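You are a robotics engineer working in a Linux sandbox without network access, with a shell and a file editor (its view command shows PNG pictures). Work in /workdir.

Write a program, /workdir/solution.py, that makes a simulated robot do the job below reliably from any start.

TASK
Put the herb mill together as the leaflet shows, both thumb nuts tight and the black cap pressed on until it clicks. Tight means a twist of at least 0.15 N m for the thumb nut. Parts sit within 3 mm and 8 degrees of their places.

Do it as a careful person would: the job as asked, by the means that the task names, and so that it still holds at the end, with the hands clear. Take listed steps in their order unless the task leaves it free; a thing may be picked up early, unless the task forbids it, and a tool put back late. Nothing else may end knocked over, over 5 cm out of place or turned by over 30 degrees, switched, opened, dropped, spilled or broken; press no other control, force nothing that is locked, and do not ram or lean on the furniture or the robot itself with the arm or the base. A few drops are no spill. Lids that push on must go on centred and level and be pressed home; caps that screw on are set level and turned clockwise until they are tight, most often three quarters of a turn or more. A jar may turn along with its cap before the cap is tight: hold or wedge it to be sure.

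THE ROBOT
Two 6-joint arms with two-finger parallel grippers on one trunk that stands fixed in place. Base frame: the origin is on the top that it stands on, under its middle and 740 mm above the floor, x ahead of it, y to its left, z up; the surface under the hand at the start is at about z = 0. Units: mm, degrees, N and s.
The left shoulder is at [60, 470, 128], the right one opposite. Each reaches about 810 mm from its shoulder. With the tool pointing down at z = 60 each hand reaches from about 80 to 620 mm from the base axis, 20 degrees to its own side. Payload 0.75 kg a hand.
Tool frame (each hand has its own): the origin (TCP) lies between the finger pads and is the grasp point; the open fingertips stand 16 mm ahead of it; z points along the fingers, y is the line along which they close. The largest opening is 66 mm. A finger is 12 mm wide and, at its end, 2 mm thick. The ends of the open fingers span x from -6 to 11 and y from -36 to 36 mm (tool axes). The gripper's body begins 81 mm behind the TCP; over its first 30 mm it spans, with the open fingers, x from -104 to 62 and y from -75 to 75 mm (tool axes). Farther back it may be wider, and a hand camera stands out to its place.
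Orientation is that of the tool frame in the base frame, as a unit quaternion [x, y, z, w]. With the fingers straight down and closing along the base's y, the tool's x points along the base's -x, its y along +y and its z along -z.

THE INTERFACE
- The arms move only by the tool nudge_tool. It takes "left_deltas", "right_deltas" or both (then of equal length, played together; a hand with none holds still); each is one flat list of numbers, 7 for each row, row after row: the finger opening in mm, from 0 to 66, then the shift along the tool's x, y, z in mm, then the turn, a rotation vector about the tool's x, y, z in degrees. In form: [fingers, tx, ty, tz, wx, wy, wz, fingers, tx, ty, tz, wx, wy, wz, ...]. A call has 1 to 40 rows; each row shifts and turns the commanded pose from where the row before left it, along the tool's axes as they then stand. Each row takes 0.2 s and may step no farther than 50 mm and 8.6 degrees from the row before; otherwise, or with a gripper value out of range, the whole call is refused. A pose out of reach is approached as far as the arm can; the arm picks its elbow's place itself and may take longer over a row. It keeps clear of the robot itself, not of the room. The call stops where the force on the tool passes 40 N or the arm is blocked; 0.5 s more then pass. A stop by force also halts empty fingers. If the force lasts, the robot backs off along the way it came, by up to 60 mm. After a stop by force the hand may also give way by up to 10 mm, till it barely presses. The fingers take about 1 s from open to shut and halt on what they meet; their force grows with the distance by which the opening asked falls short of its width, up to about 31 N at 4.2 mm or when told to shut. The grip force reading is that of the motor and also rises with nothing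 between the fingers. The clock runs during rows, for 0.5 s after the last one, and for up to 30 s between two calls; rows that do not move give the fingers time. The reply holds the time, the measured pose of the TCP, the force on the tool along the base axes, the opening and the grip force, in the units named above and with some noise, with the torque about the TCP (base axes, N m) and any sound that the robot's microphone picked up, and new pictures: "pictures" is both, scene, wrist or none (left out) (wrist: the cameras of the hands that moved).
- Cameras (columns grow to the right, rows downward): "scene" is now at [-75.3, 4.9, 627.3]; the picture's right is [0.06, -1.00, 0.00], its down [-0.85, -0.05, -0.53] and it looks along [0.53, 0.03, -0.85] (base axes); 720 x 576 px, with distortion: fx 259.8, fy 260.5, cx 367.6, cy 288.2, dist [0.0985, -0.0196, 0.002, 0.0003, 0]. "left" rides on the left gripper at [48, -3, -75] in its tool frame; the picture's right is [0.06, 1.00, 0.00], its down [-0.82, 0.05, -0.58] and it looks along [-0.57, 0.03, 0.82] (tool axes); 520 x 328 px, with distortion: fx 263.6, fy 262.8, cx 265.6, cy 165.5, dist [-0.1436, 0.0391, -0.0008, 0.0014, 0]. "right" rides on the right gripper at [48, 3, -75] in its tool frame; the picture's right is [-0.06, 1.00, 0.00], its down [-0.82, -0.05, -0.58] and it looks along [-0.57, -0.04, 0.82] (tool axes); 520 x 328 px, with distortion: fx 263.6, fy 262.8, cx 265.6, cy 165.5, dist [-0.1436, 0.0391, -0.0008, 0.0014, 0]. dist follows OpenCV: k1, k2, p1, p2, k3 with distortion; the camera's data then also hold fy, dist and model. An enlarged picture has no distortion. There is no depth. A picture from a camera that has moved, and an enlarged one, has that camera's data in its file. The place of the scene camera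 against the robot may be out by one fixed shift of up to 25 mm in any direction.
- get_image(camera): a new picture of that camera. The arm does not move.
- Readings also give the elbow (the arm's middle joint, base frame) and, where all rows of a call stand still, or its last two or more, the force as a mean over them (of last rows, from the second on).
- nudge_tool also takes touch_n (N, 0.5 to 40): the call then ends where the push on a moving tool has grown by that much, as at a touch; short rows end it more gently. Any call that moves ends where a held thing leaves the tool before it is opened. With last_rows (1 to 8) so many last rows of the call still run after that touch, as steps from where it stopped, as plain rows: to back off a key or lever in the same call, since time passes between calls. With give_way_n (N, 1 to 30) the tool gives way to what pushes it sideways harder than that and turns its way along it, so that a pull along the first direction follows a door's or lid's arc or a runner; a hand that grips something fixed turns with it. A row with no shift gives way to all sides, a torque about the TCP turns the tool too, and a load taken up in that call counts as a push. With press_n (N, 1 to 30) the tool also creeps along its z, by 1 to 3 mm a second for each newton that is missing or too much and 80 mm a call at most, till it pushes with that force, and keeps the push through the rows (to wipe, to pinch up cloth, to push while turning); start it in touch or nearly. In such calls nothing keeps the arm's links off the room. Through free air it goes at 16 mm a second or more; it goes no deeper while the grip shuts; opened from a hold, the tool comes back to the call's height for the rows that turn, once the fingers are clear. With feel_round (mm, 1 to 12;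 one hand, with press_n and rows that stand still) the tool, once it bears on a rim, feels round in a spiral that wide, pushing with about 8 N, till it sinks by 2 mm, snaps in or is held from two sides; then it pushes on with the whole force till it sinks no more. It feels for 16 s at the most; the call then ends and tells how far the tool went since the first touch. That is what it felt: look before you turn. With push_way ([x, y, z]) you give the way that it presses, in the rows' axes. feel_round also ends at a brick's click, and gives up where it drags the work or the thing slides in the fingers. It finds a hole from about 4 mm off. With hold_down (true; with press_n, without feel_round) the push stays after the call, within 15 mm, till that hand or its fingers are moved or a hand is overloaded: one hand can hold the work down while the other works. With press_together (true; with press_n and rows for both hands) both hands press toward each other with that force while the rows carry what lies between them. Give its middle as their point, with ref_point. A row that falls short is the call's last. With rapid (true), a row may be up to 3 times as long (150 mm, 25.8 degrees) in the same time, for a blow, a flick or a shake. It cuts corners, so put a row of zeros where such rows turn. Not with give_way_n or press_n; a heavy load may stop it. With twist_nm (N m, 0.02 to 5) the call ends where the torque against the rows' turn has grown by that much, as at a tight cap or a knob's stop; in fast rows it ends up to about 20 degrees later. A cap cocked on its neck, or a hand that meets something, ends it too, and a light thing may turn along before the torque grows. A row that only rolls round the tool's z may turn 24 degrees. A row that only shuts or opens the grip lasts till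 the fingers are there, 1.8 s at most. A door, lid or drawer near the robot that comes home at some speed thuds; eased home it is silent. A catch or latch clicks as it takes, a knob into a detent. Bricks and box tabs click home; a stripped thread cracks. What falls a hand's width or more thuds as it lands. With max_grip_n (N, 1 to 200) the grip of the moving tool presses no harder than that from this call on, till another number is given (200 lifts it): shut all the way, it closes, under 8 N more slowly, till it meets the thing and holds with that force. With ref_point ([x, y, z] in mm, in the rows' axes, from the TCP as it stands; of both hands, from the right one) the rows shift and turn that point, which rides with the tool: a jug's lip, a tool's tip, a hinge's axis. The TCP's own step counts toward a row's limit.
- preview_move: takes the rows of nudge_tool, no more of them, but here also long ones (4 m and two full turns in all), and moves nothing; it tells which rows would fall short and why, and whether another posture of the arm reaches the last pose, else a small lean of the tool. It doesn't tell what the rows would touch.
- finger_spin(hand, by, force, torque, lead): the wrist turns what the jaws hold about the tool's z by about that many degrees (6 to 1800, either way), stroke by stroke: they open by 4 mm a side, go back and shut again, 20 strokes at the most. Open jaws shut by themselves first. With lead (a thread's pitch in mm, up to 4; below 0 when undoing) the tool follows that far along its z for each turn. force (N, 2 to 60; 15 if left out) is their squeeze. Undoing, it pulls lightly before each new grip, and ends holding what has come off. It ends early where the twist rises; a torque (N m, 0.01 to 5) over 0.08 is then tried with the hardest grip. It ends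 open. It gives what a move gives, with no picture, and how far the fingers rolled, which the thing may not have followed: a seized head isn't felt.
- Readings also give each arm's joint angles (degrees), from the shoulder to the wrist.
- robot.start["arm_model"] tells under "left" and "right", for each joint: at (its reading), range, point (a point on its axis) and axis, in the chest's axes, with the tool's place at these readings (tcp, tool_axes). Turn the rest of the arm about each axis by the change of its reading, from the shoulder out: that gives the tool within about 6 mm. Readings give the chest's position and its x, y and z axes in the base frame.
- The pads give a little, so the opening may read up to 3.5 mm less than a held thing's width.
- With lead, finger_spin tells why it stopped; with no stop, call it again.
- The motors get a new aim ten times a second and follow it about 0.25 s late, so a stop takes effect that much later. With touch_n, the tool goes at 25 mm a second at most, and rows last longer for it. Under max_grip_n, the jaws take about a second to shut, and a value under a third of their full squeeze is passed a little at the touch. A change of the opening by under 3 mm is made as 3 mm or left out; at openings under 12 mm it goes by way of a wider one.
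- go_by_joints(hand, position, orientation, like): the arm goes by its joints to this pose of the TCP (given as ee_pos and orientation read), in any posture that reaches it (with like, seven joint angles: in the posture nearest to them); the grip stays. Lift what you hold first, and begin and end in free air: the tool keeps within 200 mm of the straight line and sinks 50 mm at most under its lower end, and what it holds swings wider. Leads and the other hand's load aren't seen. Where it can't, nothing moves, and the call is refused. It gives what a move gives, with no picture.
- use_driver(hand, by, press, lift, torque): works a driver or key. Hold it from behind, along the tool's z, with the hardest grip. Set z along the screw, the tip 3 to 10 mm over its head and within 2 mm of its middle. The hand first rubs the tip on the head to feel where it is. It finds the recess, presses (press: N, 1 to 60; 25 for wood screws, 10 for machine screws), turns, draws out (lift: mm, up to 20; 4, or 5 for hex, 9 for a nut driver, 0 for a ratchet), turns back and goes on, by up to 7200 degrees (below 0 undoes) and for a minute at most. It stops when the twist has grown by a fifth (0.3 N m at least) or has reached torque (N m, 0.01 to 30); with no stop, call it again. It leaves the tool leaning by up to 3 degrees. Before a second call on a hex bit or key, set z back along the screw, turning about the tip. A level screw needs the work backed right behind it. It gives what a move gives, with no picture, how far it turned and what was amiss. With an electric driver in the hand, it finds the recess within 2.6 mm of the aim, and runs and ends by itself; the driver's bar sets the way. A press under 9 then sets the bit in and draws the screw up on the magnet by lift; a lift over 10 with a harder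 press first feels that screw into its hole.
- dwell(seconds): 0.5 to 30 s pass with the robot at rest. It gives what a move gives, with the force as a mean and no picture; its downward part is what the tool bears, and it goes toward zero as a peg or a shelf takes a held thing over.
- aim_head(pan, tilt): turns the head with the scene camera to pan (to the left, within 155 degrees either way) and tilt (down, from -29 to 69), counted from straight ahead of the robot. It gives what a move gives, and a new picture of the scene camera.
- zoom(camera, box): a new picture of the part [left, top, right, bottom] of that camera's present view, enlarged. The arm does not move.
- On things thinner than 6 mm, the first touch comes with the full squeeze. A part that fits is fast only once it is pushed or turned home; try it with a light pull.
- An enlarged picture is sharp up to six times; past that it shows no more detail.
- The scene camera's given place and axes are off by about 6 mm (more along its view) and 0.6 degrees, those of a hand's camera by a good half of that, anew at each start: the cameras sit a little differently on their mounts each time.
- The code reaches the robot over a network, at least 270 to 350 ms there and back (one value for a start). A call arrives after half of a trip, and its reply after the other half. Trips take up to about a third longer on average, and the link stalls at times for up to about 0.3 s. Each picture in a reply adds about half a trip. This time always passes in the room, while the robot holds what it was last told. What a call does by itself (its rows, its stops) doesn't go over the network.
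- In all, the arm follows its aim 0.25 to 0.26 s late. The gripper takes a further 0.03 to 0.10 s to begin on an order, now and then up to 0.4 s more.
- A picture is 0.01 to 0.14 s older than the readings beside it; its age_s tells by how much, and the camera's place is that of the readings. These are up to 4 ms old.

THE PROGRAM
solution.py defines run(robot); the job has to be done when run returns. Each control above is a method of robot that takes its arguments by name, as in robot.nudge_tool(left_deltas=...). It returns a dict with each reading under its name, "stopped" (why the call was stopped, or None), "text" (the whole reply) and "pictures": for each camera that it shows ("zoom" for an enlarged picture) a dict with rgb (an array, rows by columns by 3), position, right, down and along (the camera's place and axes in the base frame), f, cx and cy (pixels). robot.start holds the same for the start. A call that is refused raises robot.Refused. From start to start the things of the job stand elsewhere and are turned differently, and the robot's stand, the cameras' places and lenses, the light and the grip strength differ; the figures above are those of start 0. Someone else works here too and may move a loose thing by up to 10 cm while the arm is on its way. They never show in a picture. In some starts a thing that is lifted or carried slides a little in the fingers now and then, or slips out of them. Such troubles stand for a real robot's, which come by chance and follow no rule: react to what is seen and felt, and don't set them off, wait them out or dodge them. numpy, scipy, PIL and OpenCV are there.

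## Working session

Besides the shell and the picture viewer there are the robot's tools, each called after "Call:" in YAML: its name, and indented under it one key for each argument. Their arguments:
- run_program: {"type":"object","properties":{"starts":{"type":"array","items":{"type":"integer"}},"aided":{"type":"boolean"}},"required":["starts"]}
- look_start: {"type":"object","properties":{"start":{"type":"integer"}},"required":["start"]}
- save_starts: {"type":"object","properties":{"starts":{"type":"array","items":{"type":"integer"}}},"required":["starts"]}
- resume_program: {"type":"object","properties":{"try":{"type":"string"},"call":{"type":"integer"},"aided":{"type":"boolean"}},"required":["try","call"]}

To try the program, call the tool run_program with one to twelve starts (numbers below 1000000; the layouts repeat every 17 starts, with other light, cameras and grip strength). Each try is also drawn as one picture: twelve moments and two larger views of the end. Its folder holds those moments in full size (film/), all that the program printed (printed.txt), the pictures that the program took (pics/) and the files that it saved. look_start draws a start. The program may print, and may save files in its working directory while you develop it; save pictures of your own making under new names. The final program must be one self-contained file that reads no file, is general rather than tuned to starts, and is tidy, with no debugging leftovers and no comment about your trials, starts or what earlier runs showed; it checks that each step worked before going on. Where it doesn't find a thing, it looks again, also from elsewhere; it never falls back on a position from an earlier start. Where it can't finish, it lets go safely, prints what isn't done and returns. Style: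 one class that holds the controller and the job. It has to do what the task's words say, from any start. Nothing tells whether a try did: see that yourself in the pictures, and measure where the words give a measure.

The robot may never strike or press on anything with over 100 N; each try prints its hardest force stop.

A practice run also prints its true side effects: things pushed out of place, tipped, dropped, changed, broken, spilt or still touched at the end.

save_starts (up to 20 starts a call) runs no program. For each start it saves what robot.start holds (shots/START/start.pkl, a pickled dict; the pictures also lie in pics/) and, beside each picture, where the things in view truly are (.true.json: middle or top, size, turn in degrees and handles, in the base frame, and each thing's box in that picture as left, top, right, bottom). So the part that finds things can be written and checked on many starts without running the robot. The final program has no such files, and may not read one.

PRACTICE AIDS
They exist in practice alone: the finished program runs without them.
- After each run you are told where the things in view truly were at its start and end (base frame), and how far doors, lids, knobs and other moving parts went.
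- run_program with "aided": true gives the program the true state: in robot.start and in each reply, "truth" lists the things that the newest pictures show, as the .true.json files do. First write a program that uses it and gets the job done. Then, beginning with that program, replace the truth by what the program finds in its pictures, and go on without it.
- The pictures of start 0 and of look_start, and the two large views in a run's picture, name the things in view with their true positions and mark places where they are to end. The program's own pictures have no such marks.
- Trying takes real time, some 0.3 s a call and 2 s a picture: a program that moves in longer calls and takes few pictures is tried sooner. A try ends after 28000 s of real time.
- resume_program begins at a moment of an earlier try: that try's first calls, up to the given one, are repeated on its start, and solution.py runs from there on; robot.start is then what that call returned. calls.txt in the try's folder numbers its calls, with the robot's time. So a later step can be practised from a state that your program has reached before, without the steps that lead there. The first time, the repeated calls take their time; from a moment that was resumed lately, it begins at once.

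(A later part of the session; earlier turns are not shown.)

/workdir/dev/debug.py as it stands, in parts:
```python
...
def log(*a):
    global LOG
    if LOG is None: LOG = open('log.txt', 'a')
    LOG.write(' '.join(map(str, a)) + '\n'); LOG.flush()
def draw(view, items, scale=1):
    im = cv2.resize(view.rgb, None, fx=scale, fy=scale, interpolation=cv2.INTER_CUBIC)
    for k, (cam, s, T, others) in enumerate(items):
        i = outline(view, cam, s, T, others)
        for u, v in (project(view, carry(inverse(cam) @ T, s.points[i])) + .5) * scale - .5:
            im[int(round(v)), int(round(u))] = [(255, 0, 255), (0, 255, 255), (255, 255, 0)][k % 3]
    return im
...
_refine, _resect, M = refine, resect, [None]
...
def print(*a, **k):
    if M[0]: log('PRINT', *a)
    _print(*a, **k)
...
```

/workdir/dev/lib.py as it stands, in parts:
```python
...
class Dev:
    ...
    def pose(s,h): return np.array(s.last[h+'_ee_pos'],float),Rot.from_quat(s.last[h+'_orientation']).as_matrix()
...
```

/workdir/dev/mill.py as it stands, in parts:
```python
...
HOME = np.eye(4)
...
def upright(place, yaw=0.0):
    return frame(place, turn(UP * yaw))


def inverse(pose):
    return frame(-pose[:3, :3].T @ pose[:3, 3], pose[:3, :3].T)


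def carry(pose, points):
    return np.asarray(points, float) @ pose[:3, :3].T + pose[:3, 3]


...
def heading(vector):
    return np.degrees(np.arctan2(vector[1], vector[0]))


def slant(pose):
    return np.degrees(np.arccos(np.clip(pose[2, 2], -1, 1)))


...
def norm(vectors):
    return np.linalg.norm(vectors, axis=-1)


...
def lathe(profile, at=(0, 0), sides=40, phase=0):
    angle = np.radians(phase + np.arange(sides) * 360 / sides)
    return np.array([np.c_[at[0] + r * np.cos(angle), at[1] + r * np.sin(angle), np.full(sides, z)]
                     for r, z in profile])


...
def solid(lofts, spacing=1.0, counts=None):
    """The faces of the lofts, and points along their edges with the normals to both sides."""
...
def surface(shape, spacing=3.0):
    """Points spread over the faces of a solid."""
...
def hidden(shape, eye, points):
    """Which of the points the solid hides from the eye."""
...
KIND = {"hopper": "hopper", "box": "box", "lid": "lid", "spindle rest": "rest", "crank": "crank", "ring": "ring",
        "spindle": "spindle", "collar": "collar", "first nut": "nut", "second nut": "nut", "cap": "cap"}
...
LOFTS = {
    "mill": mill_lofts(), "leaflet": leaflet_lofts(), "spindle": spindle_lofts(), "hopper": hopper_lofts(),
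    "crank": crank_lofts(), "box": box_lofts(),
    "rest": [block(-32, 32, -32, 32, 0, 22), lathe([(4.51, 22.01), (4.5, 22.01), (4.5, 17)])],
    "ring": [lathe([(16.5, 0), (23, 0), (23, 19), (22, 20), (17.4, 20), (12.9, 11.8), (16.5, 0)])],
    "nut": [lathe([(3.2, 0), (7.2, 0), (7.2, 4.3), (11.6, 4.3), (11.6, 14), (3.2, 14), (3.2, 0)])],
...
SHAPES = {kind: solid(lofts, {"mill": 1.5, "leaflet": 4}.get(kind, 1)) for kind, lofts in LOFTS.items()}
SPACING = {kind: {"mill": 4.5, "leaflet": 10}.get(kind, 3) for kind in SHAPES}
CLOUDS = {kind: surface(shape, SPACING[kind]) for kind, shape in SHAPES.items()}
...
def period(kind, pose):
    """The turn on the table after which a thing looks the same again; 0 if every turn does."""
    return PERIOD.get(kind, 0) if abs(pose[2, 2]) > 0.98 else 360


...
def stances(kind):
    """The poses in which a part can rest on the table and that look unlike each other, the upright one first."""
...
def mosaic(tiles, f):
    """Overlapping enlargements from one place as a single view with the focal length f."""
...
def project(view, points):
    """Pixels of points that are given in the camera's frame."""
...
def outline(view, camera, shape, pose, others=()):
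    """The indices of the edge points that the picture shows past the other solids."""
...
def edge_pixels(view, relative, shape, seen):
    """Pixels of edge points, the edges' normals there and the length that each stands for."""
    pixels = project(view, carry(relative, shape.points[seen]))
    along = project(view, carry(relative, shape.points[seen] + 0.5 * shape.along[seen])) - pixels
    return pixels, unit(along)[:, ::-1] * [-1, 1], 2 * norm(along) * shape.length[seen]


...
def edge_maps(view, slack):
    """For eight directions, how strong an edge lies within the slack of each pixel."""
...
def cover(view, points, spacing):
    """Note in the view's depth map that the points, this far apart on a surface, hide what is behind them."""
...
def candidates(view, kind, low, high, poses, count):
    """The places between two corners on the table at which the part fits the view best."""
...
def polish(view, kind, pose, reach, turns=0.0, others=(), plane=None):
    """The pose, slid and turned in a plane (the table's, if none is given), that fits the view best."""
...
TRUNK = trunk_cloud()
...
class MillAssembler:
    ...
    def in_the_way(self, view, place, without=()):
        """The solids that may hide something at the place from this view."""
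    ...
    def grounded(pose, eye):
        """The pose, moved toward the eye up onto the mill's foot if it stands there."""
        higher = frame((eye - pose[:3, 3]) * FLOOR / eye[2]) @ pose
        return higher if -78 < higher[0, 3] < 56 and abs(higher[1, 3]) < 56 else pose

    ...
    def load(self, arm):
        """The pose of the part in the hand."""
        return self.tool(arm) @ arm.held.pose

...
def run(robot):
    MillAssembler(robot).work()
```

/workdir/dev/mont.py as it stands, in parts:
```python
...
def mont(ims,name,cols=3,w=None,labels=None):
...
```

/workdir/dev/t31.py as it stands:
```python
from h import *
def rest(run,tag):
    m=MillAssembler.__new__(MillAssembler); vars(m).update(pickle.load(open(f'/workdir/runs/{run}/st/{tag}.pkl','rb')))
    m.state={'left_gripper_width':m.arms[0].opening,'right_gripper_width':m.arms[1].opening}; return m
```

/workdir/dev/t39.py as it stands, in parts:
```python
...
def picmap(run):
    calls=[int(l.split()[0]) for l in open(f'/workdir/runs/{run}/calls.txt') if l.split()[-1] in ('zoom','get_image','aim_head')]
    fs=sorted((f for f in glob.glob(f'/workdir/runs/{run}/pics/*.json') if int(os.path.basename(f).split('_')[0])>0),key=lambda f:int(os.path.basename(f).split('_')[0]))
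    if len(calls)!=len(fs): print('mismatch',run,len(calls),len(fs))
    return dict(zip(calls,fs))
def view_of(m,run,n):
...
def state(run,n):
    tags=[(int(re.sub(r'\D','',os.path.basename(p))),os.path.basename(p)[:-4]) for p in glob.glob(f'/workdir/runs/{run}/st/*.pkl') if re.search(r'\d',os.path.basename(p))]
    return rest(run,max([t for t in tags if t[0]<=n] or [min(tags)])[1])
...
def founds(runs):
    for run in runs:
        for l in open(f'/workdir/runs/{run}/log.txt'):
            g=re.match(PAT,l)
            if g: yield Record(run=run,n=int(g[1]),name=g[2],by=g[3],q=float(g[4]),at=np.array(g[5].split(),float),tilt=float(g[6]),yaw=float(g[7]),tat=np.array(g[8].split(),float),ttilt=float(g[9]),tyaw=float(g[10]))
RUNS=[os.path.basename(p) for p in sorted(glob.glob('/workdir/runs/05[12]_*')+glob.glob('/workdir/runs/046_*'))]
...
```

View /workdir/m.png

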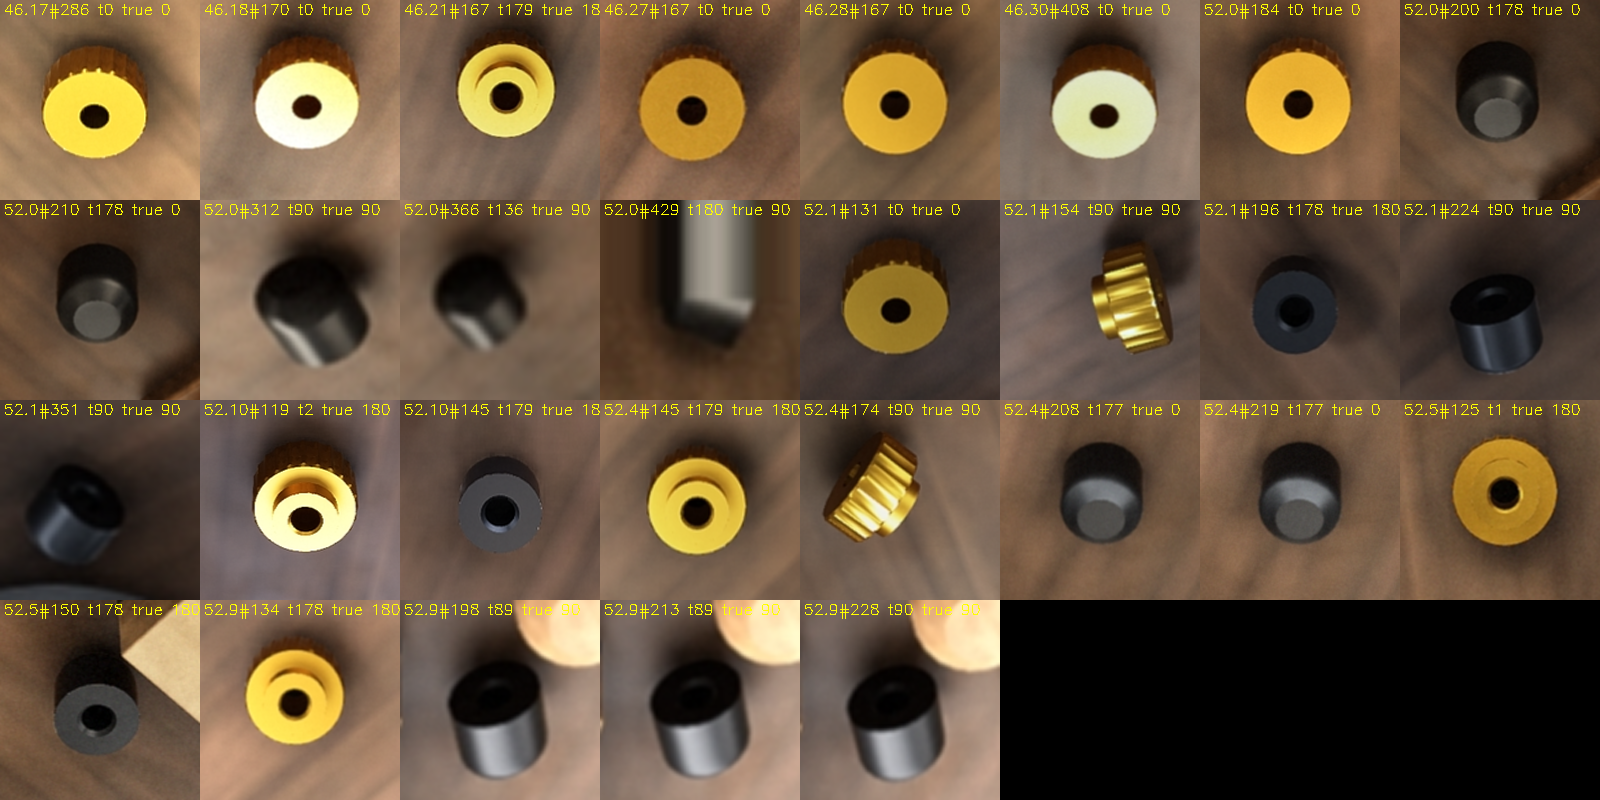

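```bash
cd /workdir/dev; cat > t40.py <<'E'
from t39 import *
def head_view(m,run,n):
    P=picmap(run); ks=[k for k in sorted(P) if k<=n][-6:]
    return mosaic([view_of(m,run,k) for k in ks],1000)
def pose_of(f):
    kind=KIND[f.name]; s=min(stances(kind),key=lambda s:abs(slant(s)-f.tilt))
    P=upright([0,0,0],f.yaw-heading(s[:3,0]))@s; P[:3,3]=f.at; return P
def colours(v,kind,P,others):
    pts=CLOUDS[kind]; eye=v.pose[:3,3]
    keep=~hidden(SHAPES[kind],carry(inverse(P),eye),pts)
    pts=carry(P,pts[keep])
    for o,T in others: pts=pts[~hidden(o,carry(inverse(T),eye),carry(inverse(T),pts))]
    px=project(v,carry(inverse(v.pose),pts)).round().astype(int); px=px[np.all((px>=0)&(px<v.size),1)]
    return v.rgb[px[:,1],px[:,0]].astype(float)
if __name__=='__main__':
  D=[]
  for f in founds(RUNS):
    m=state(f.run,f.n); kind=KIND[f.name]
    try: v=view_of(m,f.run,f.n) if f.by=='hand' else head_view(m,f.run,f.n)
    except Exception as e: print('skip',f.run,f.n,e); continue
    P=pose_of(f); c=colours(v,kind,P,v.screens+[(SHAPES['mill'],HOME)]); mid=carry(P,CLOUDS[kind].mean(0))
    f.real=norm(mid[:2]-f.tat[:2])<(25 if kind in('nut','cap','collar') else 45); f.kind=kind; f.pose=P; f.c=c; f.ref=np.median(v.rgb[::5,::5].reshape(-1,3),0); D.append(f)
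  pickle.dump(D,open('found.pkl','wb'))
  for f in sorted(D,key=lambda f:(f.kind,f.real)):
    if not len(f.c): print(f.kind,f.real,'none'); continue
    t=np.log(f.c+8); print(f.kind,int(f.real),f.by,f.run[1:3],f.run[9:],f.n,'t%.0f'%f.ttilt,'rgb',np.median(f.c,0).astype(int),'rg %.2f gb %.2f'%(np.median(t[:,0]-t[:,1]),np.median(t[:,1]-t[:,2])),'ref',f.ref.astype(int))
E
python3 t40.py
```

```text
box 1 head 51 36 509 t0 rgb [117  89  70] rg 0.25 gb 0.22 ref [98 68 57]
box 1 hand 51 36 512 t0 rgb [95 76 53] rg 0.21 gb 0.30 ref [71 51 40]
box 1 head 52 0 616 t0 rgb [134 106  71] rg 0.21 gb 0.36 ref [112  82  57]
box 1 hand 52 0 619 t0 rgb [94 74 47] rg 0.20 gb 0.38 ref [81 58 40]
box 1 head 52 12 1241 t0 rgb [98 79 55] rg 0.19 gb 0.31 ref [77 57 42]
box 1 hand 52 12 1244 t0 rgb [86 72 49] rg 0.16 gb 0.33 ref [67 51 37]
box 1 head 52 2 265 t0 rgb [138 110  79] rg 0.19 gb 0.31 ref [94 69 52]
box 1 hand 52 2 268 t0 rgb [93 73 52] rg 0.21 gb 0.31 ref [81 58 44]
box 1 head 52 4 380 t0 rgb [152 129  98] rg 0.15 gb 0.26 ref [116  89  68]
box 1 hand 52 4 383 t0 rgb [169 142 104] rg 0.15 gb 0.27 ref [139 107  83]
box 1 head 52 4 408 t3 rgb [153 129  95] rg 0.16 gb 0.27 ref [116  89  68]
box 1 hand 52 4 411 t3 rgb [173 150 114] rg 0.13 gb 0.25 ref [115  90  69]
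cap 0 hand 52 0 268 t90 rgb [31 32 21] rg 0.03 gb 0.32 ref [84 61 41]
cap 0 hand 52 0 385 t90 rgb [27 33 19] rg -0.17 gb 0.34 ref [145 111  81]
cap 0 hand 52 0 486 t90 rgb [31 28 17] rg -0.06 gb 0.34 ref [128  95  66]
cap 0 hand 52 0 519 t90 rgb [27 32 20] rg -0.15 gb 0.32 ref [84 61 40]
cap 0 hand 52 1 239 t90 rgb [16 22 19] rg -0.34 gb 0.12 ref [78 64 56]
cap 0 hand 52 1 250 t90 rgb [14 22 16] rg -0.33 gb 0.12 ref [78 65 57]
cap 0 hand 52 1 268 t90 rgb [47 36 15] rg 0.26 gb 0.60 ref [60 55 46]
cap 0 hand 52 1 287 t90 rgb [48 38 18] rg 0.22 gb 0.56 ref [67 62 52]
cap 0 hand 52 1 310 t90 rgb [84 69 33] rg 0.21 gb 0.30 ref [85 65 50]
cap 0 hand 52 12 540 t90 rgb [19 23 16] rg -0.13 gb 0.24 ref [66 51 37]
cap 0 hand 52 12 657 t90 rgb [84 75 59] rg 0.01 gb 0.16 ref [60 46 33]
cap 0 hand 52 12 767 t90 rgb [89 72 55] rg 0.16 gb 0.22 ref [69 53 39]
cap 0 hand 52 2 226 t90 rgb [152 103  34] rg 0.31 gb 0.82 ref [100  76  59]
cap 0 hand 52 4 297 t90 rgb [29 25 15] rg 0.11 gb 0.34 ref [124  99  77]
cap 1 head 52 0 197 t0 rgb [38 35 29] rg 0.13 gb 0.14 ref [112  82  58]
cap 1 hand 52 0 200 t0 rgb [31 25 20] rg 0.18 gb 0.18 ref [91 62 42]
cap 1 hand 52 0 210 t0 rgb [31 27 23] rg 0.19 gb 0.18 ref [92 63 43]
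cap 1 head 52 0 250 t90 rgb [41 32 25] rg 0.19 gb 0.19 ref [111  82  58]
cap 1 head 52 0 279 t90 rgb [40 32 25] rg 0.21 gb 0.18 ref [111  82  58]
cap 1 hand 52 0 312 t90 rgb [110  95  75] rg 0.17 gb 0.18 ref [140 106  78]
cap 1 head 52 0 325 t90 rgb [41 32 25] rg 0.19 gb 0.17 ref [111  82  57]
cap 1 hand 52 0 366 t90 rgb [54 49 41] rg 0.15 gb 0.15 ref [123  92  66]
cap 1 hand 52 0 429 t90 rgb [54 36 24] rg 0.32 gb 0.35 ref [82 65 43]
cap 1 head 52 1 193 t180 rgb [34 31 25] rg 0.13 gb 0.00 ref [84 68 56]
cap 1 hand 52 1 196 t180 rgb [33 29 27] rg 0.15 gb 0.03 ref [86 68 56]
cap 1 hand 52 1 224 t90 rgb [40 33 29] rg 0.19 gb 0.08 ref [78 63 54]
cap 1 hand 52 1 351 t90 rgb [25 21 19] rg 0.00 gb -0.07 ref [82 67 59]
cap 1 head 52 10 142 t180 rgb [36 28 25] rg 0.08 gb 0.01 ref [92 73 62]
cap 1 hand 52 10 145 t180 rgb [55 43 38] rg 0.13 gb 0.00 ref [109  85  72]
cap 1 head 52 2 218 t90 rgb [88 68 55] rg 0.29 gb 0.26 ref [95 70 52]
cap 1 head 52 4 205 t0 rgb [36 31 26] rg 0.15 gb 0.13 ref [116  90  68]
cap 1 hand 52 4 208 t0 rgb [45 38 36] rg 0.13 gb 0.10 ref [122  93  70]
cap 1 hand 52 4 219 t0 rgb [52 45 39] rg 0.13 gb 0.07 ref [131 100  76]
cap 1 head 52 4 259 t90 rgb [81 60 50] rg 0.27 gb 0.28 ref [116  89  68]
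cap 1 head 52 5 147 t180 rgb [63 50 42] rg 0.18 gb 0.19 ref [109  85  64]
cap 1 hand 52 5 150 t180 rgb [32 22 16] rg 0.17 gb 0.11 ref [129  97  71]
cap 1 hand 52 9 198 t90 rgb [91 87 82] rg 0.14 gb 0.08 ref [167 139 121]
cap 1 hand 52 9 213 t90 rgb [69 65 62] rg 0.14 gb 0.08 ref [170 142 123]
cap 1 hand 52 9 228 t90 rgb [75 68 62] rg 0.14 gb 0.08 ref [166 139 120]
collar 0 head 51 35 544 t0 rgb [170 121  75] rg 0.35 gb 0.46 ref [162 124  93]
collar 0 hand 51 35 560 t0 rgb [56 35 23] rg 0.27 gb 0.27 ref [113  84  61]
collar 0 head 52 1 444 t0 rgb [56 61 76] rg -0.08 gb -0.22 ref [85 68 57]
collar 0 head 52 5 255 t0 rgb [122  84  50] rg 0.34 gb 0.46 ref [109  85  64]
collar 1 head 46 18 582 t0 rgb [206 151  40] rg 0.30 gb 1.18 ref [138 103  77]
collar 1 hand 46 18 585 t0 rgb [233 184  55] rg 0.23 gb 1.10 ref [154 115  83]
collar 1 head 51 35 571 t0 rgb [204 173  70] rg 0.17 gb 1.02 ref [162 124  93]
collar 1 hand 51 35 574 t0 rgb [175 143  52] rg 0.19 gb 1.03 ref [141 108  81]
collar 1 head 52 0 588 t0 rgb [156 106  32] rg 0.36 gb 1.23 ref [111  82  58]
collar 1 hand 52 0 591 t0 rgb [184 133  34] rg 0.31 gb 1.19 ref [102  73  48]
collar 1 head 52 10 184 t0 rgb [185 177 138] rg 0.07 gb 0.16 ref [91 73 62]
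collar 1 hand 52 10 187 t0 rgb [183 144  52] rg 0.23 gb 0.89 ref [115  95  87]
collar 1 head 52 2 365 t90 rgb [120  80  34] rg 0.29 gb 0.88 ref [94 70 52]
collar 1 hand 52 2 368 t90 rgb [51 36 23] rg 0.29 gb 0.31 ref [68 49 36]
collar 1 head 52 4 352 t180 rgb [174 160 125] rg 0.09 gb 0.25 ref [116  89  68]
collar 1 hand 52 4 355 t180 rgb [241 198  65] rg 0.19 gb 1.06 ref [144 114  90]
collar 1 hand 52 5 263 t0 rgb [209 200 183] rg 0.04 gb 0.08 ref [116  97  82]
collar 1 head 52 9 250 t0 rgb [201 171  69] rg 0.17 gb 0.95 ref [133 109  90]
collar 1 hand 52 9 253 t0 rgb [193 154  46] rg 0.22 gb 1.07 ref [110  87  68]
crank 0 hand 52 12 935 t90 rgb [75 55 36] rg 0.14 gb 0.22 ref [59 46 33]
crank 0 hand 52 12 1077 t90 rgb [51 39 28] rg 0.18 gb 0.19 ref [106  97  77]
crank 0 hand 52 12 1167 t90 rgb [60 51 38] rg 0.10 gb 0.18 ref [63 49 36]
crank 0 hand 52 12 1281 t90 rgb [85 74 57] rg 0.16 gb 0.22 ref [64 49 37]
crank 0 hand 52 12 1396 t90 rgb [33 26 20] rg 0.18 gb 0.20 ref [51 40 30]
crank 1 head 51 31 441 t161 rgb [178 149 125] rg 0.06 gb 0.06 ref [114  86  64]
crank 1 hand 51 31 444 t161 rgb [171 135 104] rg 0.12 gb 0.10 ref [116  85  60]
crank 1 head 51 38 449 t0 rgb [196 157 119] rg 0.19 gb 0.25 ref [134 104  80]
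crank 1 hand 51 38 452 t0 rgb [104  85  68] rg 0.21 gb 0.23 ref [117  98  81]
crank 1 head 52 10 239 t75 rgb [83 66 54] rg 0.22 gb 0.17 ref [92 74 62]
crank 1 hand 52 10 242 t75 rgb [75 57 48] rg 0.25 gb 0.14 ref [82 65 57]
crank 1 head 52 12 871 t90 rgb [59 41 28] rg 0.29 gb 0.26 ref [76 57 42]
crank 1 head 52 4 259 t75 rgb [127  94  67] rg 0.26 gb 0.29 ref [116  89  68]
crank 1 hand 52 4 262 t75 rgb [126 103  80] rg 0.11 gb 0.12 ref [109  84  63]
hopper 0 hand 52 9 310 t77 rgb [99 79 64] rg 0.20 gb 0.19 ref [100  80  64]
hopper 0 hand 52 9 324 t77 rgb [62 51 43] rg 0.12 gb 0.13 ref [98 79 62]
hopper 0 hand 52 9 338 t77 rgb [70 57 48] rg 0.13 gb 0.13 ref [107  86  68]
hopper 1 head 46 30 148 t0 rgb [27 47 33] rg -0.42 gb 0.28 ref [119  91  71]
hopper 1 hand 46 30 151 t0 rgb [27 56 42] rg -0.50 gb 0.24 ref [126 106  89]
hopper 1 head 51 32 115 t0 rgb [24 45 28] rg -0.50 gb 0.35 ref [105  77  56]
hopper 1 hand 51 32 118 t0 rgb [19 35 22] rg -0.48 gb 0.34 ref [66 47 33]
hopper 1 head 51 39 133 t0 rgb [22 39 23] rg -0.49 gb 0.39 ref [85 59 39]
hopper 1 hand 51 39 136 t0 rgb [18 37 22] rg -0.51 gb 0.36 ref [66 49 34]
hopper 1 head 51 47 127 t0 rgb [28 52 33] rg -0.52 gb 0.36 ref [97 73 51]
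hopper 1 hand 51 47 130 t0 rgb [18 33 21] rg -0.46 gb 0.30 ref [83 63 46]
hopper 1 head 52 1 419 t0 rgb [15 31 23] rg -0.48 gb 0.19 ref [85 68 57]
hopper 1 hand 52 1 422 t0 rgb [ 9 23 16] rg -0.52 gb 0.22 ref [71 53 43]
hopper 1 head 52 12 1370 t0 rgb [12 26 16] rg -0.53 gb 0.31 ref [77 57 42]
hopper 1 hand 52 12 1373 t0 rgb [ 8 21 13] rg -0.49 gb 0.28 ref [57 44 33]
lid 1 head 52 2 323 t0 rgb [213 186 145] rg 0.13 gb 0.23 ref [94 70 52]
lid 1 hand 52 2 326 t0 rgb [195 166 129] rg 0.15 gb 0.24 ref [72 52 38]
lid 1 head 52 5 205 t0 rgb [194 179 145] rg 0.08 gb 0.20 ref [109  85  64]
lid 1 hand 52 5 208 t0 rgb [221 196 154] rg 0.11 gb 0.23 ref [89 67 51]
lid 1 head 52 9 276 t0 rgb [253 246 222] rg 0.03 gb 0.10 ref [134 110  91]
lid 1 hand 52 9 279 t0 rgb [221 214 189] rg 0.03 gb 0.12 ref [106  86  69]
nut 0 head 51 47 317 t0 rgb [49 75 51] rg -0.45 gb 0.34 ref [103  76  53]
nut 0 hand 52 12 73 t0 rgb [14 19 12] rg -0.05 gb 0.25 ref [73 60 46]
nut 0 hand 52 2 124 t90 rgb [215 207 192] rg 0.04 gb 0.07 ref [87 66 52]
nut 0 hand 52 2 139 t90 rgb [24 32 20] rg -0.18 gb 0.29 ref [100  77  60]
nut 0 hand 52 2 154 t90 rgb [29 36 24] rg -0.08 gb 0.28 ref [102  79  61]
nut 0 hand 52 2 175 t90 rgb [162 154 141] rg 0.05 gb 0.10 ref [91 69 54]
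nut 0 hand 52 2 196 t90 rgb [140 125 112] rg 0.06 gb 0.11 ref [94 72 56]
nut 0 hand 52 2 237 t90 rgb [126 116 103] rg 0.06 gb 0.11 ref [87 66 51]
nut 0 hand 52 2 268 t0 rgb [64 55 44] rg 0.17 gb 0.15 ref [81 58 44]
nut 0 hand 52 2 342 t90 rgb [223 213 197] rg 0.04 gb 0.08 ref [92 71 55]
nut 0 hand 52 2 383 t90 rgb [147 137 124] rg 0.05 gb 0.10 ref [89 68 53]
nut 1 head 46 17 283 t0 rgb [133  91  30] rg 0.32 gb 1.07 ref [163 131  99]
nut 1 hand 46 17 286 t0 rgb [113  84  55] rg 0.23 gb 1.07 ref [169 134  96]
nut 1 head 46 18 167 t0 rgb [115  81  28] rg 0.35 gb 1.12 ref [138 103  77]
nut 1 hand 46 18 170 t0 rgb [170 143 111] rg 0.16 gb 0.36 ref [169 135 104]
nut 1 head 46 21 164 t180 rgb [109  72  24] rg 0.39 gb 1.00 ref [133 104  83]
nut 1 hand 46 21 167 t180 rgb [221 184  72] rg 0.17 gb 0.75 ref [130 103  82]
nut 1 head 46 27 164 t0 rgb [108  65  26] rg 0.34 gb 0.81 ref [109  79  58]
nut 1 hand 46 27 167 t0 rgb [107  75  37] rg 0.32 gb 0.99 ref [147 107  79]
nut 1 head 46 28 164 t0 rgb [120  74  20] rg 0.40 gb 1.10 ref [107  78  54]
nut 1 hand 46 28 167 t0 rgb [125  81  44] rg 0.26 gb 1.11 ref [140 106  74]
nut 1 head 46 30 405 t0 rgb [99 67 19] rg 0.36 gb 1.04 ref [120  91  71]
nut 1 hand 46 30 408 t0 rgb [113  96  82] rg 0.15 gb 0.27 ref [133 114  98]
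nut 1 head 52 0 181 t0 rgb [110  67  20] rg 0.45 gb 1.12 ref [112  82  58]
nut 1 hand 52 0 184 t0 rgb [135  95  49] rg 0.28 gb 1.05 ref [140 101  69]
nut 1 head 52 1 128 t0 rgb [118 102  79] rg 0.15 gb 0.22 ref [85 68 57]
nut 1 hand 52 1 131 t0 rgb [65 53 36] rg 0.23 gb 0.95 ref [82 66 57]
nut 1 head 52 1 151 t90 rgb [97 76 62] rg 0.23 gb 0.16 ref [85 68 56]
nut 1 hand 52 1 154 t90 rgb [108  92  84] rg 0.15 gb 0.07 ref [102  84  75]
nut 1 head 52 10 116 t180 rgb [138 103  34] rg 0.29 gb 0.76 ref [91 74 62]
nut 1 hand 52 10 119 t180 rgb [115  92  89] rg 0.13 gb 0.48 ref [128 107 101]
nut 1 head 52 4 142 t180 rgb [174 137  47] rg 0.24 gb 0.85 ref [116  89  68]
nut 1 hand 52 4 145 t180 rgb [71 49 27] rg 0.26 gb 0.78 ref [130 103  81]
nut 1 head 52 4 171 t90 rgb [95 57 24] rg 0.36 gb 0.87 ref [116  89  68]
nut 1 hand 52 4 174 t90 rgb [126 105  86] rg 0.18 gb 0.17 ref [130 104  83]
nut 1 head 52 5 122 t180 rgb [95 62 21] rg 0.37 gb 1.04 ref [109  85  64]
nut 1 hand 52 5 125 t180 rgb [177 132  35] rg 0.29 gb 1.16 ref [132  99  73]
nut 1 head 52 9 131 t180 rgb [117  78  36] rg 0.34 gb 0.97 ref [133 109  90]
nut 1 hand 52 9 134 t180 rgb [202 153  62] rg 0.24 gb 0.93 ref [158 124  98]
ring 1 head 46 23 90 t0 rgb [48 37 27] rg 0.18 gb 0.21 ref [96 71 49]
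ring 1 hand 46 23 93 t0 rgb [47 41 35] rg 0.13 gb 0.16 ref [96 69 47]
ring 1 head 46 30 85 t0 rgb [64 53 44] rg 0.18 gb 0.13 ref [119  91  71]
ring 1 hand 46 30 88 t0 rgb [60 61 61] rg 0.09 gb 0.07 ref [142 122 105]
ring 1 head 52 0 541 t180 rgb [83 65 51] rg 0.21 gb 0.20 ref [112  82  58]
ring 1 hand 52 0 544 t180 rgb [71 60 49] rg 0.15 gb 0.17 ref [147 106  74]
ring 1 head 52 1 370 t0 rgb [34 28 28] rg 0.09 gb 0.00 ref [85 68 56]
ring 1 hand 52 1 373 t0 rgb [44 36 34] rg 0.15 gb 0.05 ref [85 62 49]
ring 1 head 52 1 394 t0 rgb [32 25 23] rg 0.08 gb 0.00 ref [85 68 57]
ring 1 hand 52 1 397 t0 rgb [45 40 40] rg 0.11 gb 0.00 ref [86 62 49]
ring 1 head 52 10 213 t0 rgb [38 34 34] rg 0.06 gb -0.02 ref [92 73 62]
ring 1 hand 52 10 216 t0 rgb [36 32 31] rg 0.13 gb 0.03 ref [71 56 47]
ring 1 head 52 5 230 t0 rgb [41 38 36] rg 0.07 gb 0.13 ref [109  85  63]
ring 1 hand 52 5 233 t0 rgb [54 46 40] rg 0.11 gb 0.12 ref [84 62 45]
spindle 0 hand 52 12 1447 t20 rgb [80 60 35] rg 0.27 gb 0.58 ref [90 69 50]
spindle 1 head 52 0 84 t97 rgb [81 69 56] rg 0.13 gb 0.18 ref [111  82  58]
spindle 1 hand 52 0 120 t97 rgb [97 89 75] rg 0.07 gb 0.16 ref [72 53 37]
spindle 1 head 52 1 84 t97 rgb [130 128 108] rg 0.10 gb 0.05 ref [85 68 57]
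spindle 1 hand 52 1 87 t97 rgb [134 139 129] rg -0.01 gb -0.02 ref [82 64 54]
spindle 1 hand 52 1 97 t97 rgb [131 134 117] rg 0.05 gb 0.00 ref [74 58 49]
spindle 1 hand 52 1 107 t97 rgb [109 112 112] rg -0.01 gb -0.02 ref [74 58 49]
spindle 1 hand 52 10 72 t97 rgb [56 46 43] rg 0.11 gb 0.03 ref [69 54 44]
spindle 1 hand 52 10 82 t97 rgb [63 57 54] rg 0.08 gb 0.02 ref [66 51 42]
spindle 1 hand 52 10 93 t97 rgb [67 61 58] rg 0.06 gb 0.03 ref [68 53 43]
spindle 1 hand 52 12 102 t86 rgb [126 126 120] rg -0.01 gb 0.05 ref [79 62 46]
spindle 1 head 52 2 68 t97 rgb [117 106  90] rg 0.10 gb 0.11 ref [95 70 52]
spindle 1 hand 52 2 71 t97 rgb [127 111  89] rg 0.13 gb 0.13 ref [84 60 44]
spindle 1 hand 52 2 81 t97 rgb [103  90  71] rg 0.16 gb 0.16 ref [88 63 47]
spindle 1 hand 52 2 91 t97 rgb [111  93  78] rg 0.14 gb 0.13 ref [84 60 44]
spindle 1 hand 52 4 97 t97 rgb [125 121 117] rg 0.02 gb 0.04 ref [122 100  84]
spindle 1 head 52 5 69 t97 rgb [137 128 118] rg 0.06 gb 0.07 ref [109  85  63]
spindle 1 hand 52 5 72 t97 rgb [165 155 144] rg 0.05 gb 0.06 ref [129  98  74]
spindle 1 head 52 9 69 t97 rgb [101  94  89] rg 0.05 gb 0.06 ref [133 109  90]
spindle 1 hand 52 9 72 t97 rgb [92 86 81] rg 0.05 gb 0.05 ref [102  85  71]
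```

```bash
cd /workdir/dev; python3 t39.py box collar ring; cp ../m.png ../m1.png; cat > t41.py <<'E'
from t40 import *
D=pickle.load(open('found.pkl','rb')); ims=[];labs=[]
for f in D:
    if not f.real:
        m=state(f.run,f.n); v=view_of(m,f.run,f.n) if f.by=='hand' else head_view(m,f.run,f.n)
        mid=carry(f.pose,CLOUDS[f.kind].mean(0)); c=project(v,carry(inverse(v.pose),mid)); r=int(v.f[0]*(norm(CLOUDS[f.kind]).max()+10)/norm(v.pose[:3,3]-mid))
        im=cv2.getRectSubPix(draw(v,[(v.pose,SHAPES[f.kind],f.pose,[])]),(2*r,2*r),tuple(map(float,c)))
        ims.append(cv2.resize(im,(200,200),interpolation=cv2.INTER_CUBIC)); labs.append(f'{f.run[1:3]}.{f.run[9:]}#{f.n} {f.kind} t{f.tilt:.0f}')
mont(ims[:40],'/workdir/m.png',8,200,labs)
E
python3 t41.py
```

```text
{'position': [305.7, -162.5, 199.4], 'right': [-0.7229, 0.6909, 0.008], 'down': [0.4471, 0.4589, 0.7678], 'along': [0.5269, 0.5585, -0.6406], 'f': 852.7, 'cx': 234.3, 'cy': 430.2, 'age_s': 0.031}
```

View /workdir/m1.png

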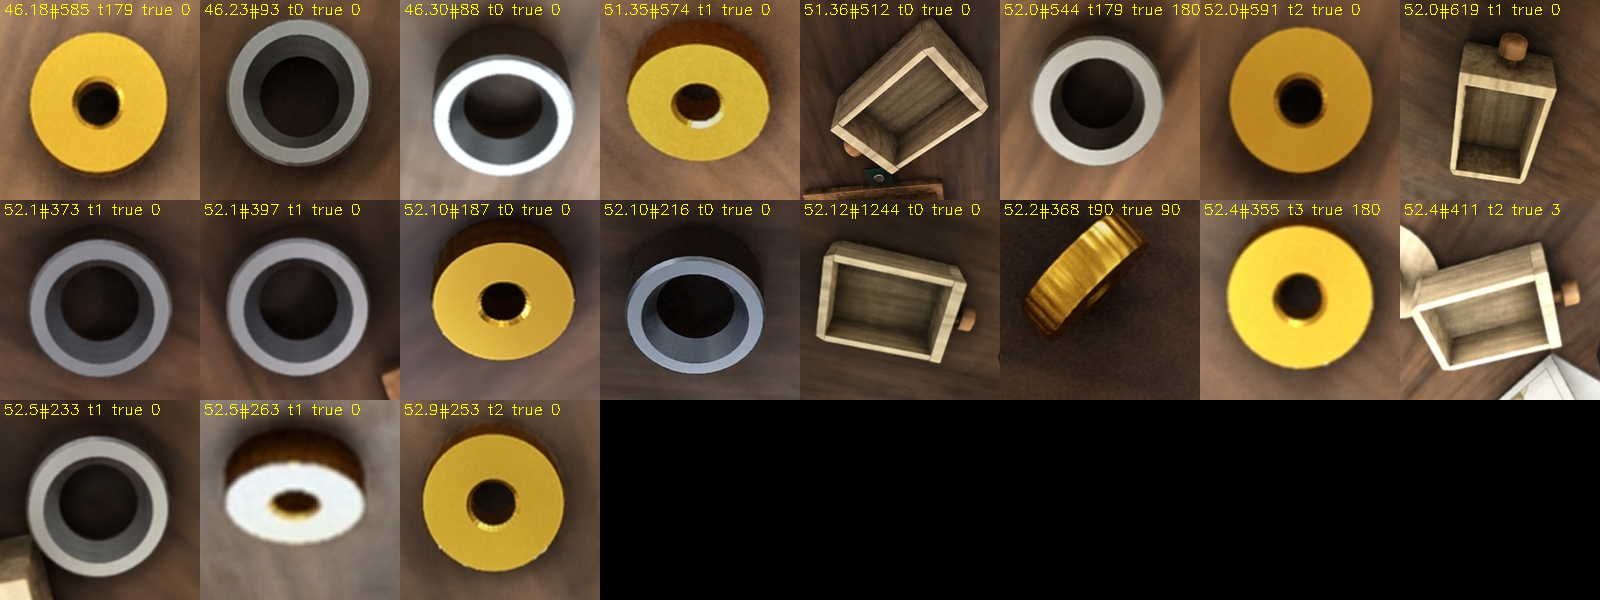

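View /workdir/m.png

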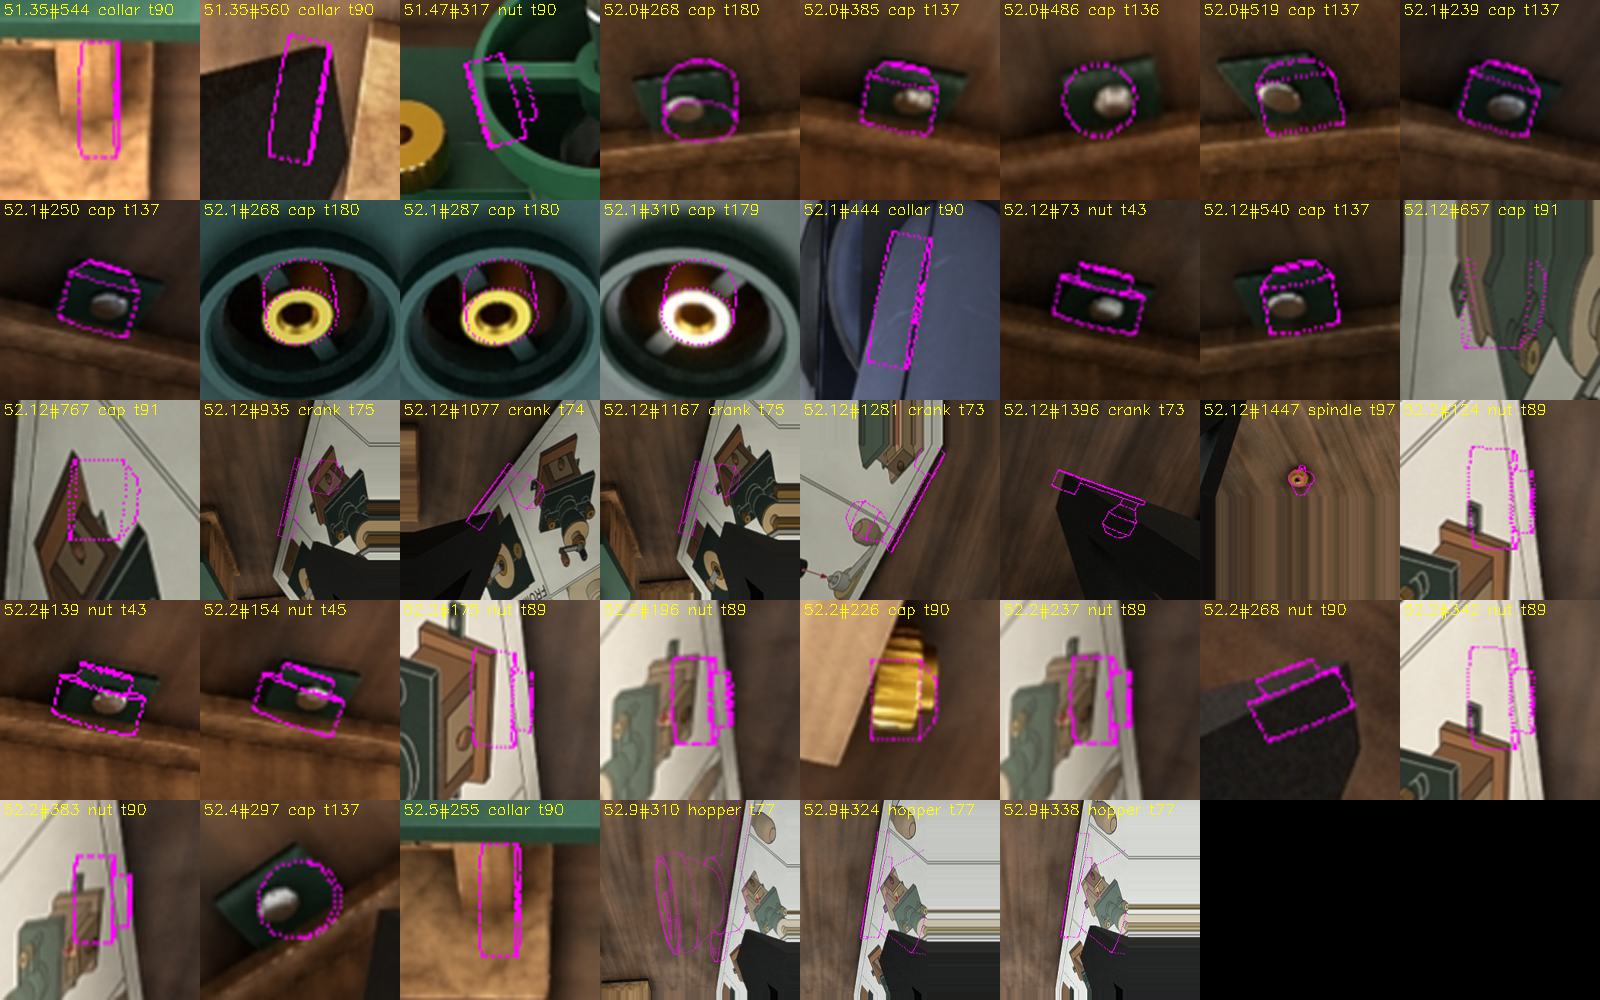

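```bash
cd /workdir/dev; cat > t42.py <<'E'
from t40 import *
LOFTS['cap']=[lathe([(3.1,5),(3.1,1.1),(4.2,0),(8.8,0),(8.8,11.4),(5,15),(0,15)])]
SHAPES['cap']=solid(LOFTS['cap'],1)
def hyps(m,v,name,point,reach,hand):
    fine=v; coarse=mosaic([v],190 if hand else 450); low,high=point[:2]-reach,point[:2]+reach
    cover(coarse, carry(m.base, TRUNK[TRUNK[:, 2] < 170]), 12)
    for shape, pose in fine.screens: cover(coarse, carry(pose, surface(shape, 2)), 2)
    for thing in m.things.values(): cover(coarse, carry(thing.pose, CLOUDS[thing.kind]), SPACING[thing.kind])
    spread = (6, 6, 2.5 if hand else 0.6, *[3 if hand else 0.3] * 2, 6); kind=KIND[name]; out=[]
    for stance in stances(kind):
        rough=[]; poses=[upright([0,0,0], yaw) @ stance for yaw in range(0, period(kind, stance) or 1, 12)]
        for pose in candidates(coarse, kind, low, high, poses, 6):
            pose=m.grounded(pose, fine.pose[:3, 3]); rough.append(polish(fine, kind, pose, 6, 8, m.in_the_way(fine, pose[:3, 3])))
        for start in sorted(rough, key=lambda trial: -trial.score)[:3]:
            t=_refine(fine, kind, start.pose, m.in_the_way(fine, start.pose[:3, 3]), spread,(7, 5, 3, 2, 2, 1.5) if hand else (3, 2, 2, 1.5)); t.stance=slant(stance); out.append(t)
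    return out
def setup(f):
    m=state(f.run,f.n); v=view_of(m,f.run,f.n) if f.by=='hand' else head_view(m,f.run,f.n)
    m.things.pop(f.name,None); return m,v
if __name__=='__main__':
    D=pickle.load(open('found.pkl','rb'))[int(sys.argv[1])::2]
    for f in D:
        m,v=setup(f); mid=carry(f.pose,CLOUDS[f.kind].mean(0)); f.hyps=hyps(m,v,f.name,mid,25 if f.kind in('nut','cap','collar','ring','lid') else 50,f.by=='hand')
    pickle.dump(D,open('hyps%s.pkl'%sys.argv[1],'wb'))
E
export OMP_NUM_THREADS=1; time (python3 t42.py 0 & python3 t42.py 1; wait)
```

```text
Traceback (most recent call last):
  File "/workdir/dev/t42.py", line 23, in <module>
    m,v=setup(f); mid=carry(f.pose,CLOUDS[f.kind].mean(0)); f.hyps=hyps(m,v,f.name,mid,25 if f.kind in('nut','cap','collar','ring','lid') else 50,f.by=='hand')
                                                                   ~~~~^^^^^^^^^^^^^^^^^^^^^^^^^^^^^^^^^^^^^^^^^^^^^^^^^^^^^^^^^^^^^^^^^^^^^^^^^^^^^^^^^^^^^^^^
  File "/workdir/dev/t42.py", line 15, in hyps
    t=_refine(fine, kind, start.pose, m.in_the_way(fine, start.pose[:3, 3]), spread,(7, 5, 3, 2, 2, 1.5) if hand else (3, 2, 2, 1.5)); t.stance=slant(stance); out.append(t)
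      ^^^^^^^
NameError: name '_refine' is not defined. Did you mean: 'refine'?
Traceback (most recent call last):
  File "/workdir/dev/t42.py", line 23, in <module>
    m,v=setup(f); mid=carry(f.pose,CLOUDS[f.kind].mean(0)); f.hyps=hyps(m,v,f.name,mid,25 if f.kind in('nut','cap','collar','ring','lid') else 50,f.by=='hand')
                                                                   ~~~~^^^^^^^^^^^^^^^^^^^^^^^^^^^^^^^^^^^^^^^^^^^^^^^^^^^^^^^^^^^^^^^^^^^^^^^^^^^^^^^^^^^^^^^^
  File "/workdir/dev/t42.py", line 15, in hyps
    t=_refine(fine, kind, start.pose, m.in_the_way(fine, start.pose[:3, 3]), spread,(7, 5, 3, 2, 2, 1.5) if hand else (3, 2, 2, 1.5)); t.stance=slant(stance); out.append(t)
      ^^^^^^^
NameError: name '_refine' is not defined. Did you mean: 'refine'?

real	0m4.654s
user	0m5.403s
sys	0m0.571s
```

```bash
cd /workdir/dev; sed -i 's/t=_refine/t=refine/' t42.py; export OMP_NUM_THREADS=1; time (python3 t42.py 0 & python3 t42.py 1; wait)
cat > t43.py <<'E'
from t42 import *
def features(v,kind,pose,others,res=2.5,slack=1):
    d=norm(v.pose[:3,3]-pose[:3,3])
    if v.f[0]>1.2*res*d:
        key=round(res*d/40)
        if key not in v.maps: v.maps[key]=mosaic([v],key*40)
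        v=v.maps[key]
    shape=SHAPES[kind]; seen=outline(v,v.pose,shape,pose,others)
    if len(seen)<10: return 0,0,0
    px,nm,ln=edge_pixels(v,inverse(v.pose)@pose,shape,seen)
    near=np.exp(-0.5*(norm(px[:,None]-px)/2)**2)*np.abs(nm@nm.T)
    w=ln/np.maximum(1,near@ln/5.01)
    ways=np.round(np.arctan2(nm[:,1],nm[:,0])*8/np.pi).astype(int)%8; u,vv=px.round().astype(int).T
    s=edge_maps(v,slack)[ways,vv,u].astype(float)
    w=w*d/v.f[0]
    return (w@s)/w.sum(),w.sum(),w@s
if __name__=='__main__':
    D=pickle.load(open('hyps%s.pkl'%sys.argv[1],'rb'))
    for f in D:
        m,v=setup(f)
        for t in f.hyps: t.ft=[features(v,f.kind,t.pose,m.in_the_way(v,t.pose[:3,3]),res) for res in (1.7,2.5,4)]
    pickle.dump(D,open('ft%s.pkl'%sys.argv[1],'wb'))
E
time (python3 t43.py 0 & python3 t43.py 1; wait)
```

```text
real	3m59.355s
user	7m24.542s
sys	0m6.779s

real	3m14.111s
user	5m20.952s
sys	0m9.616s
```

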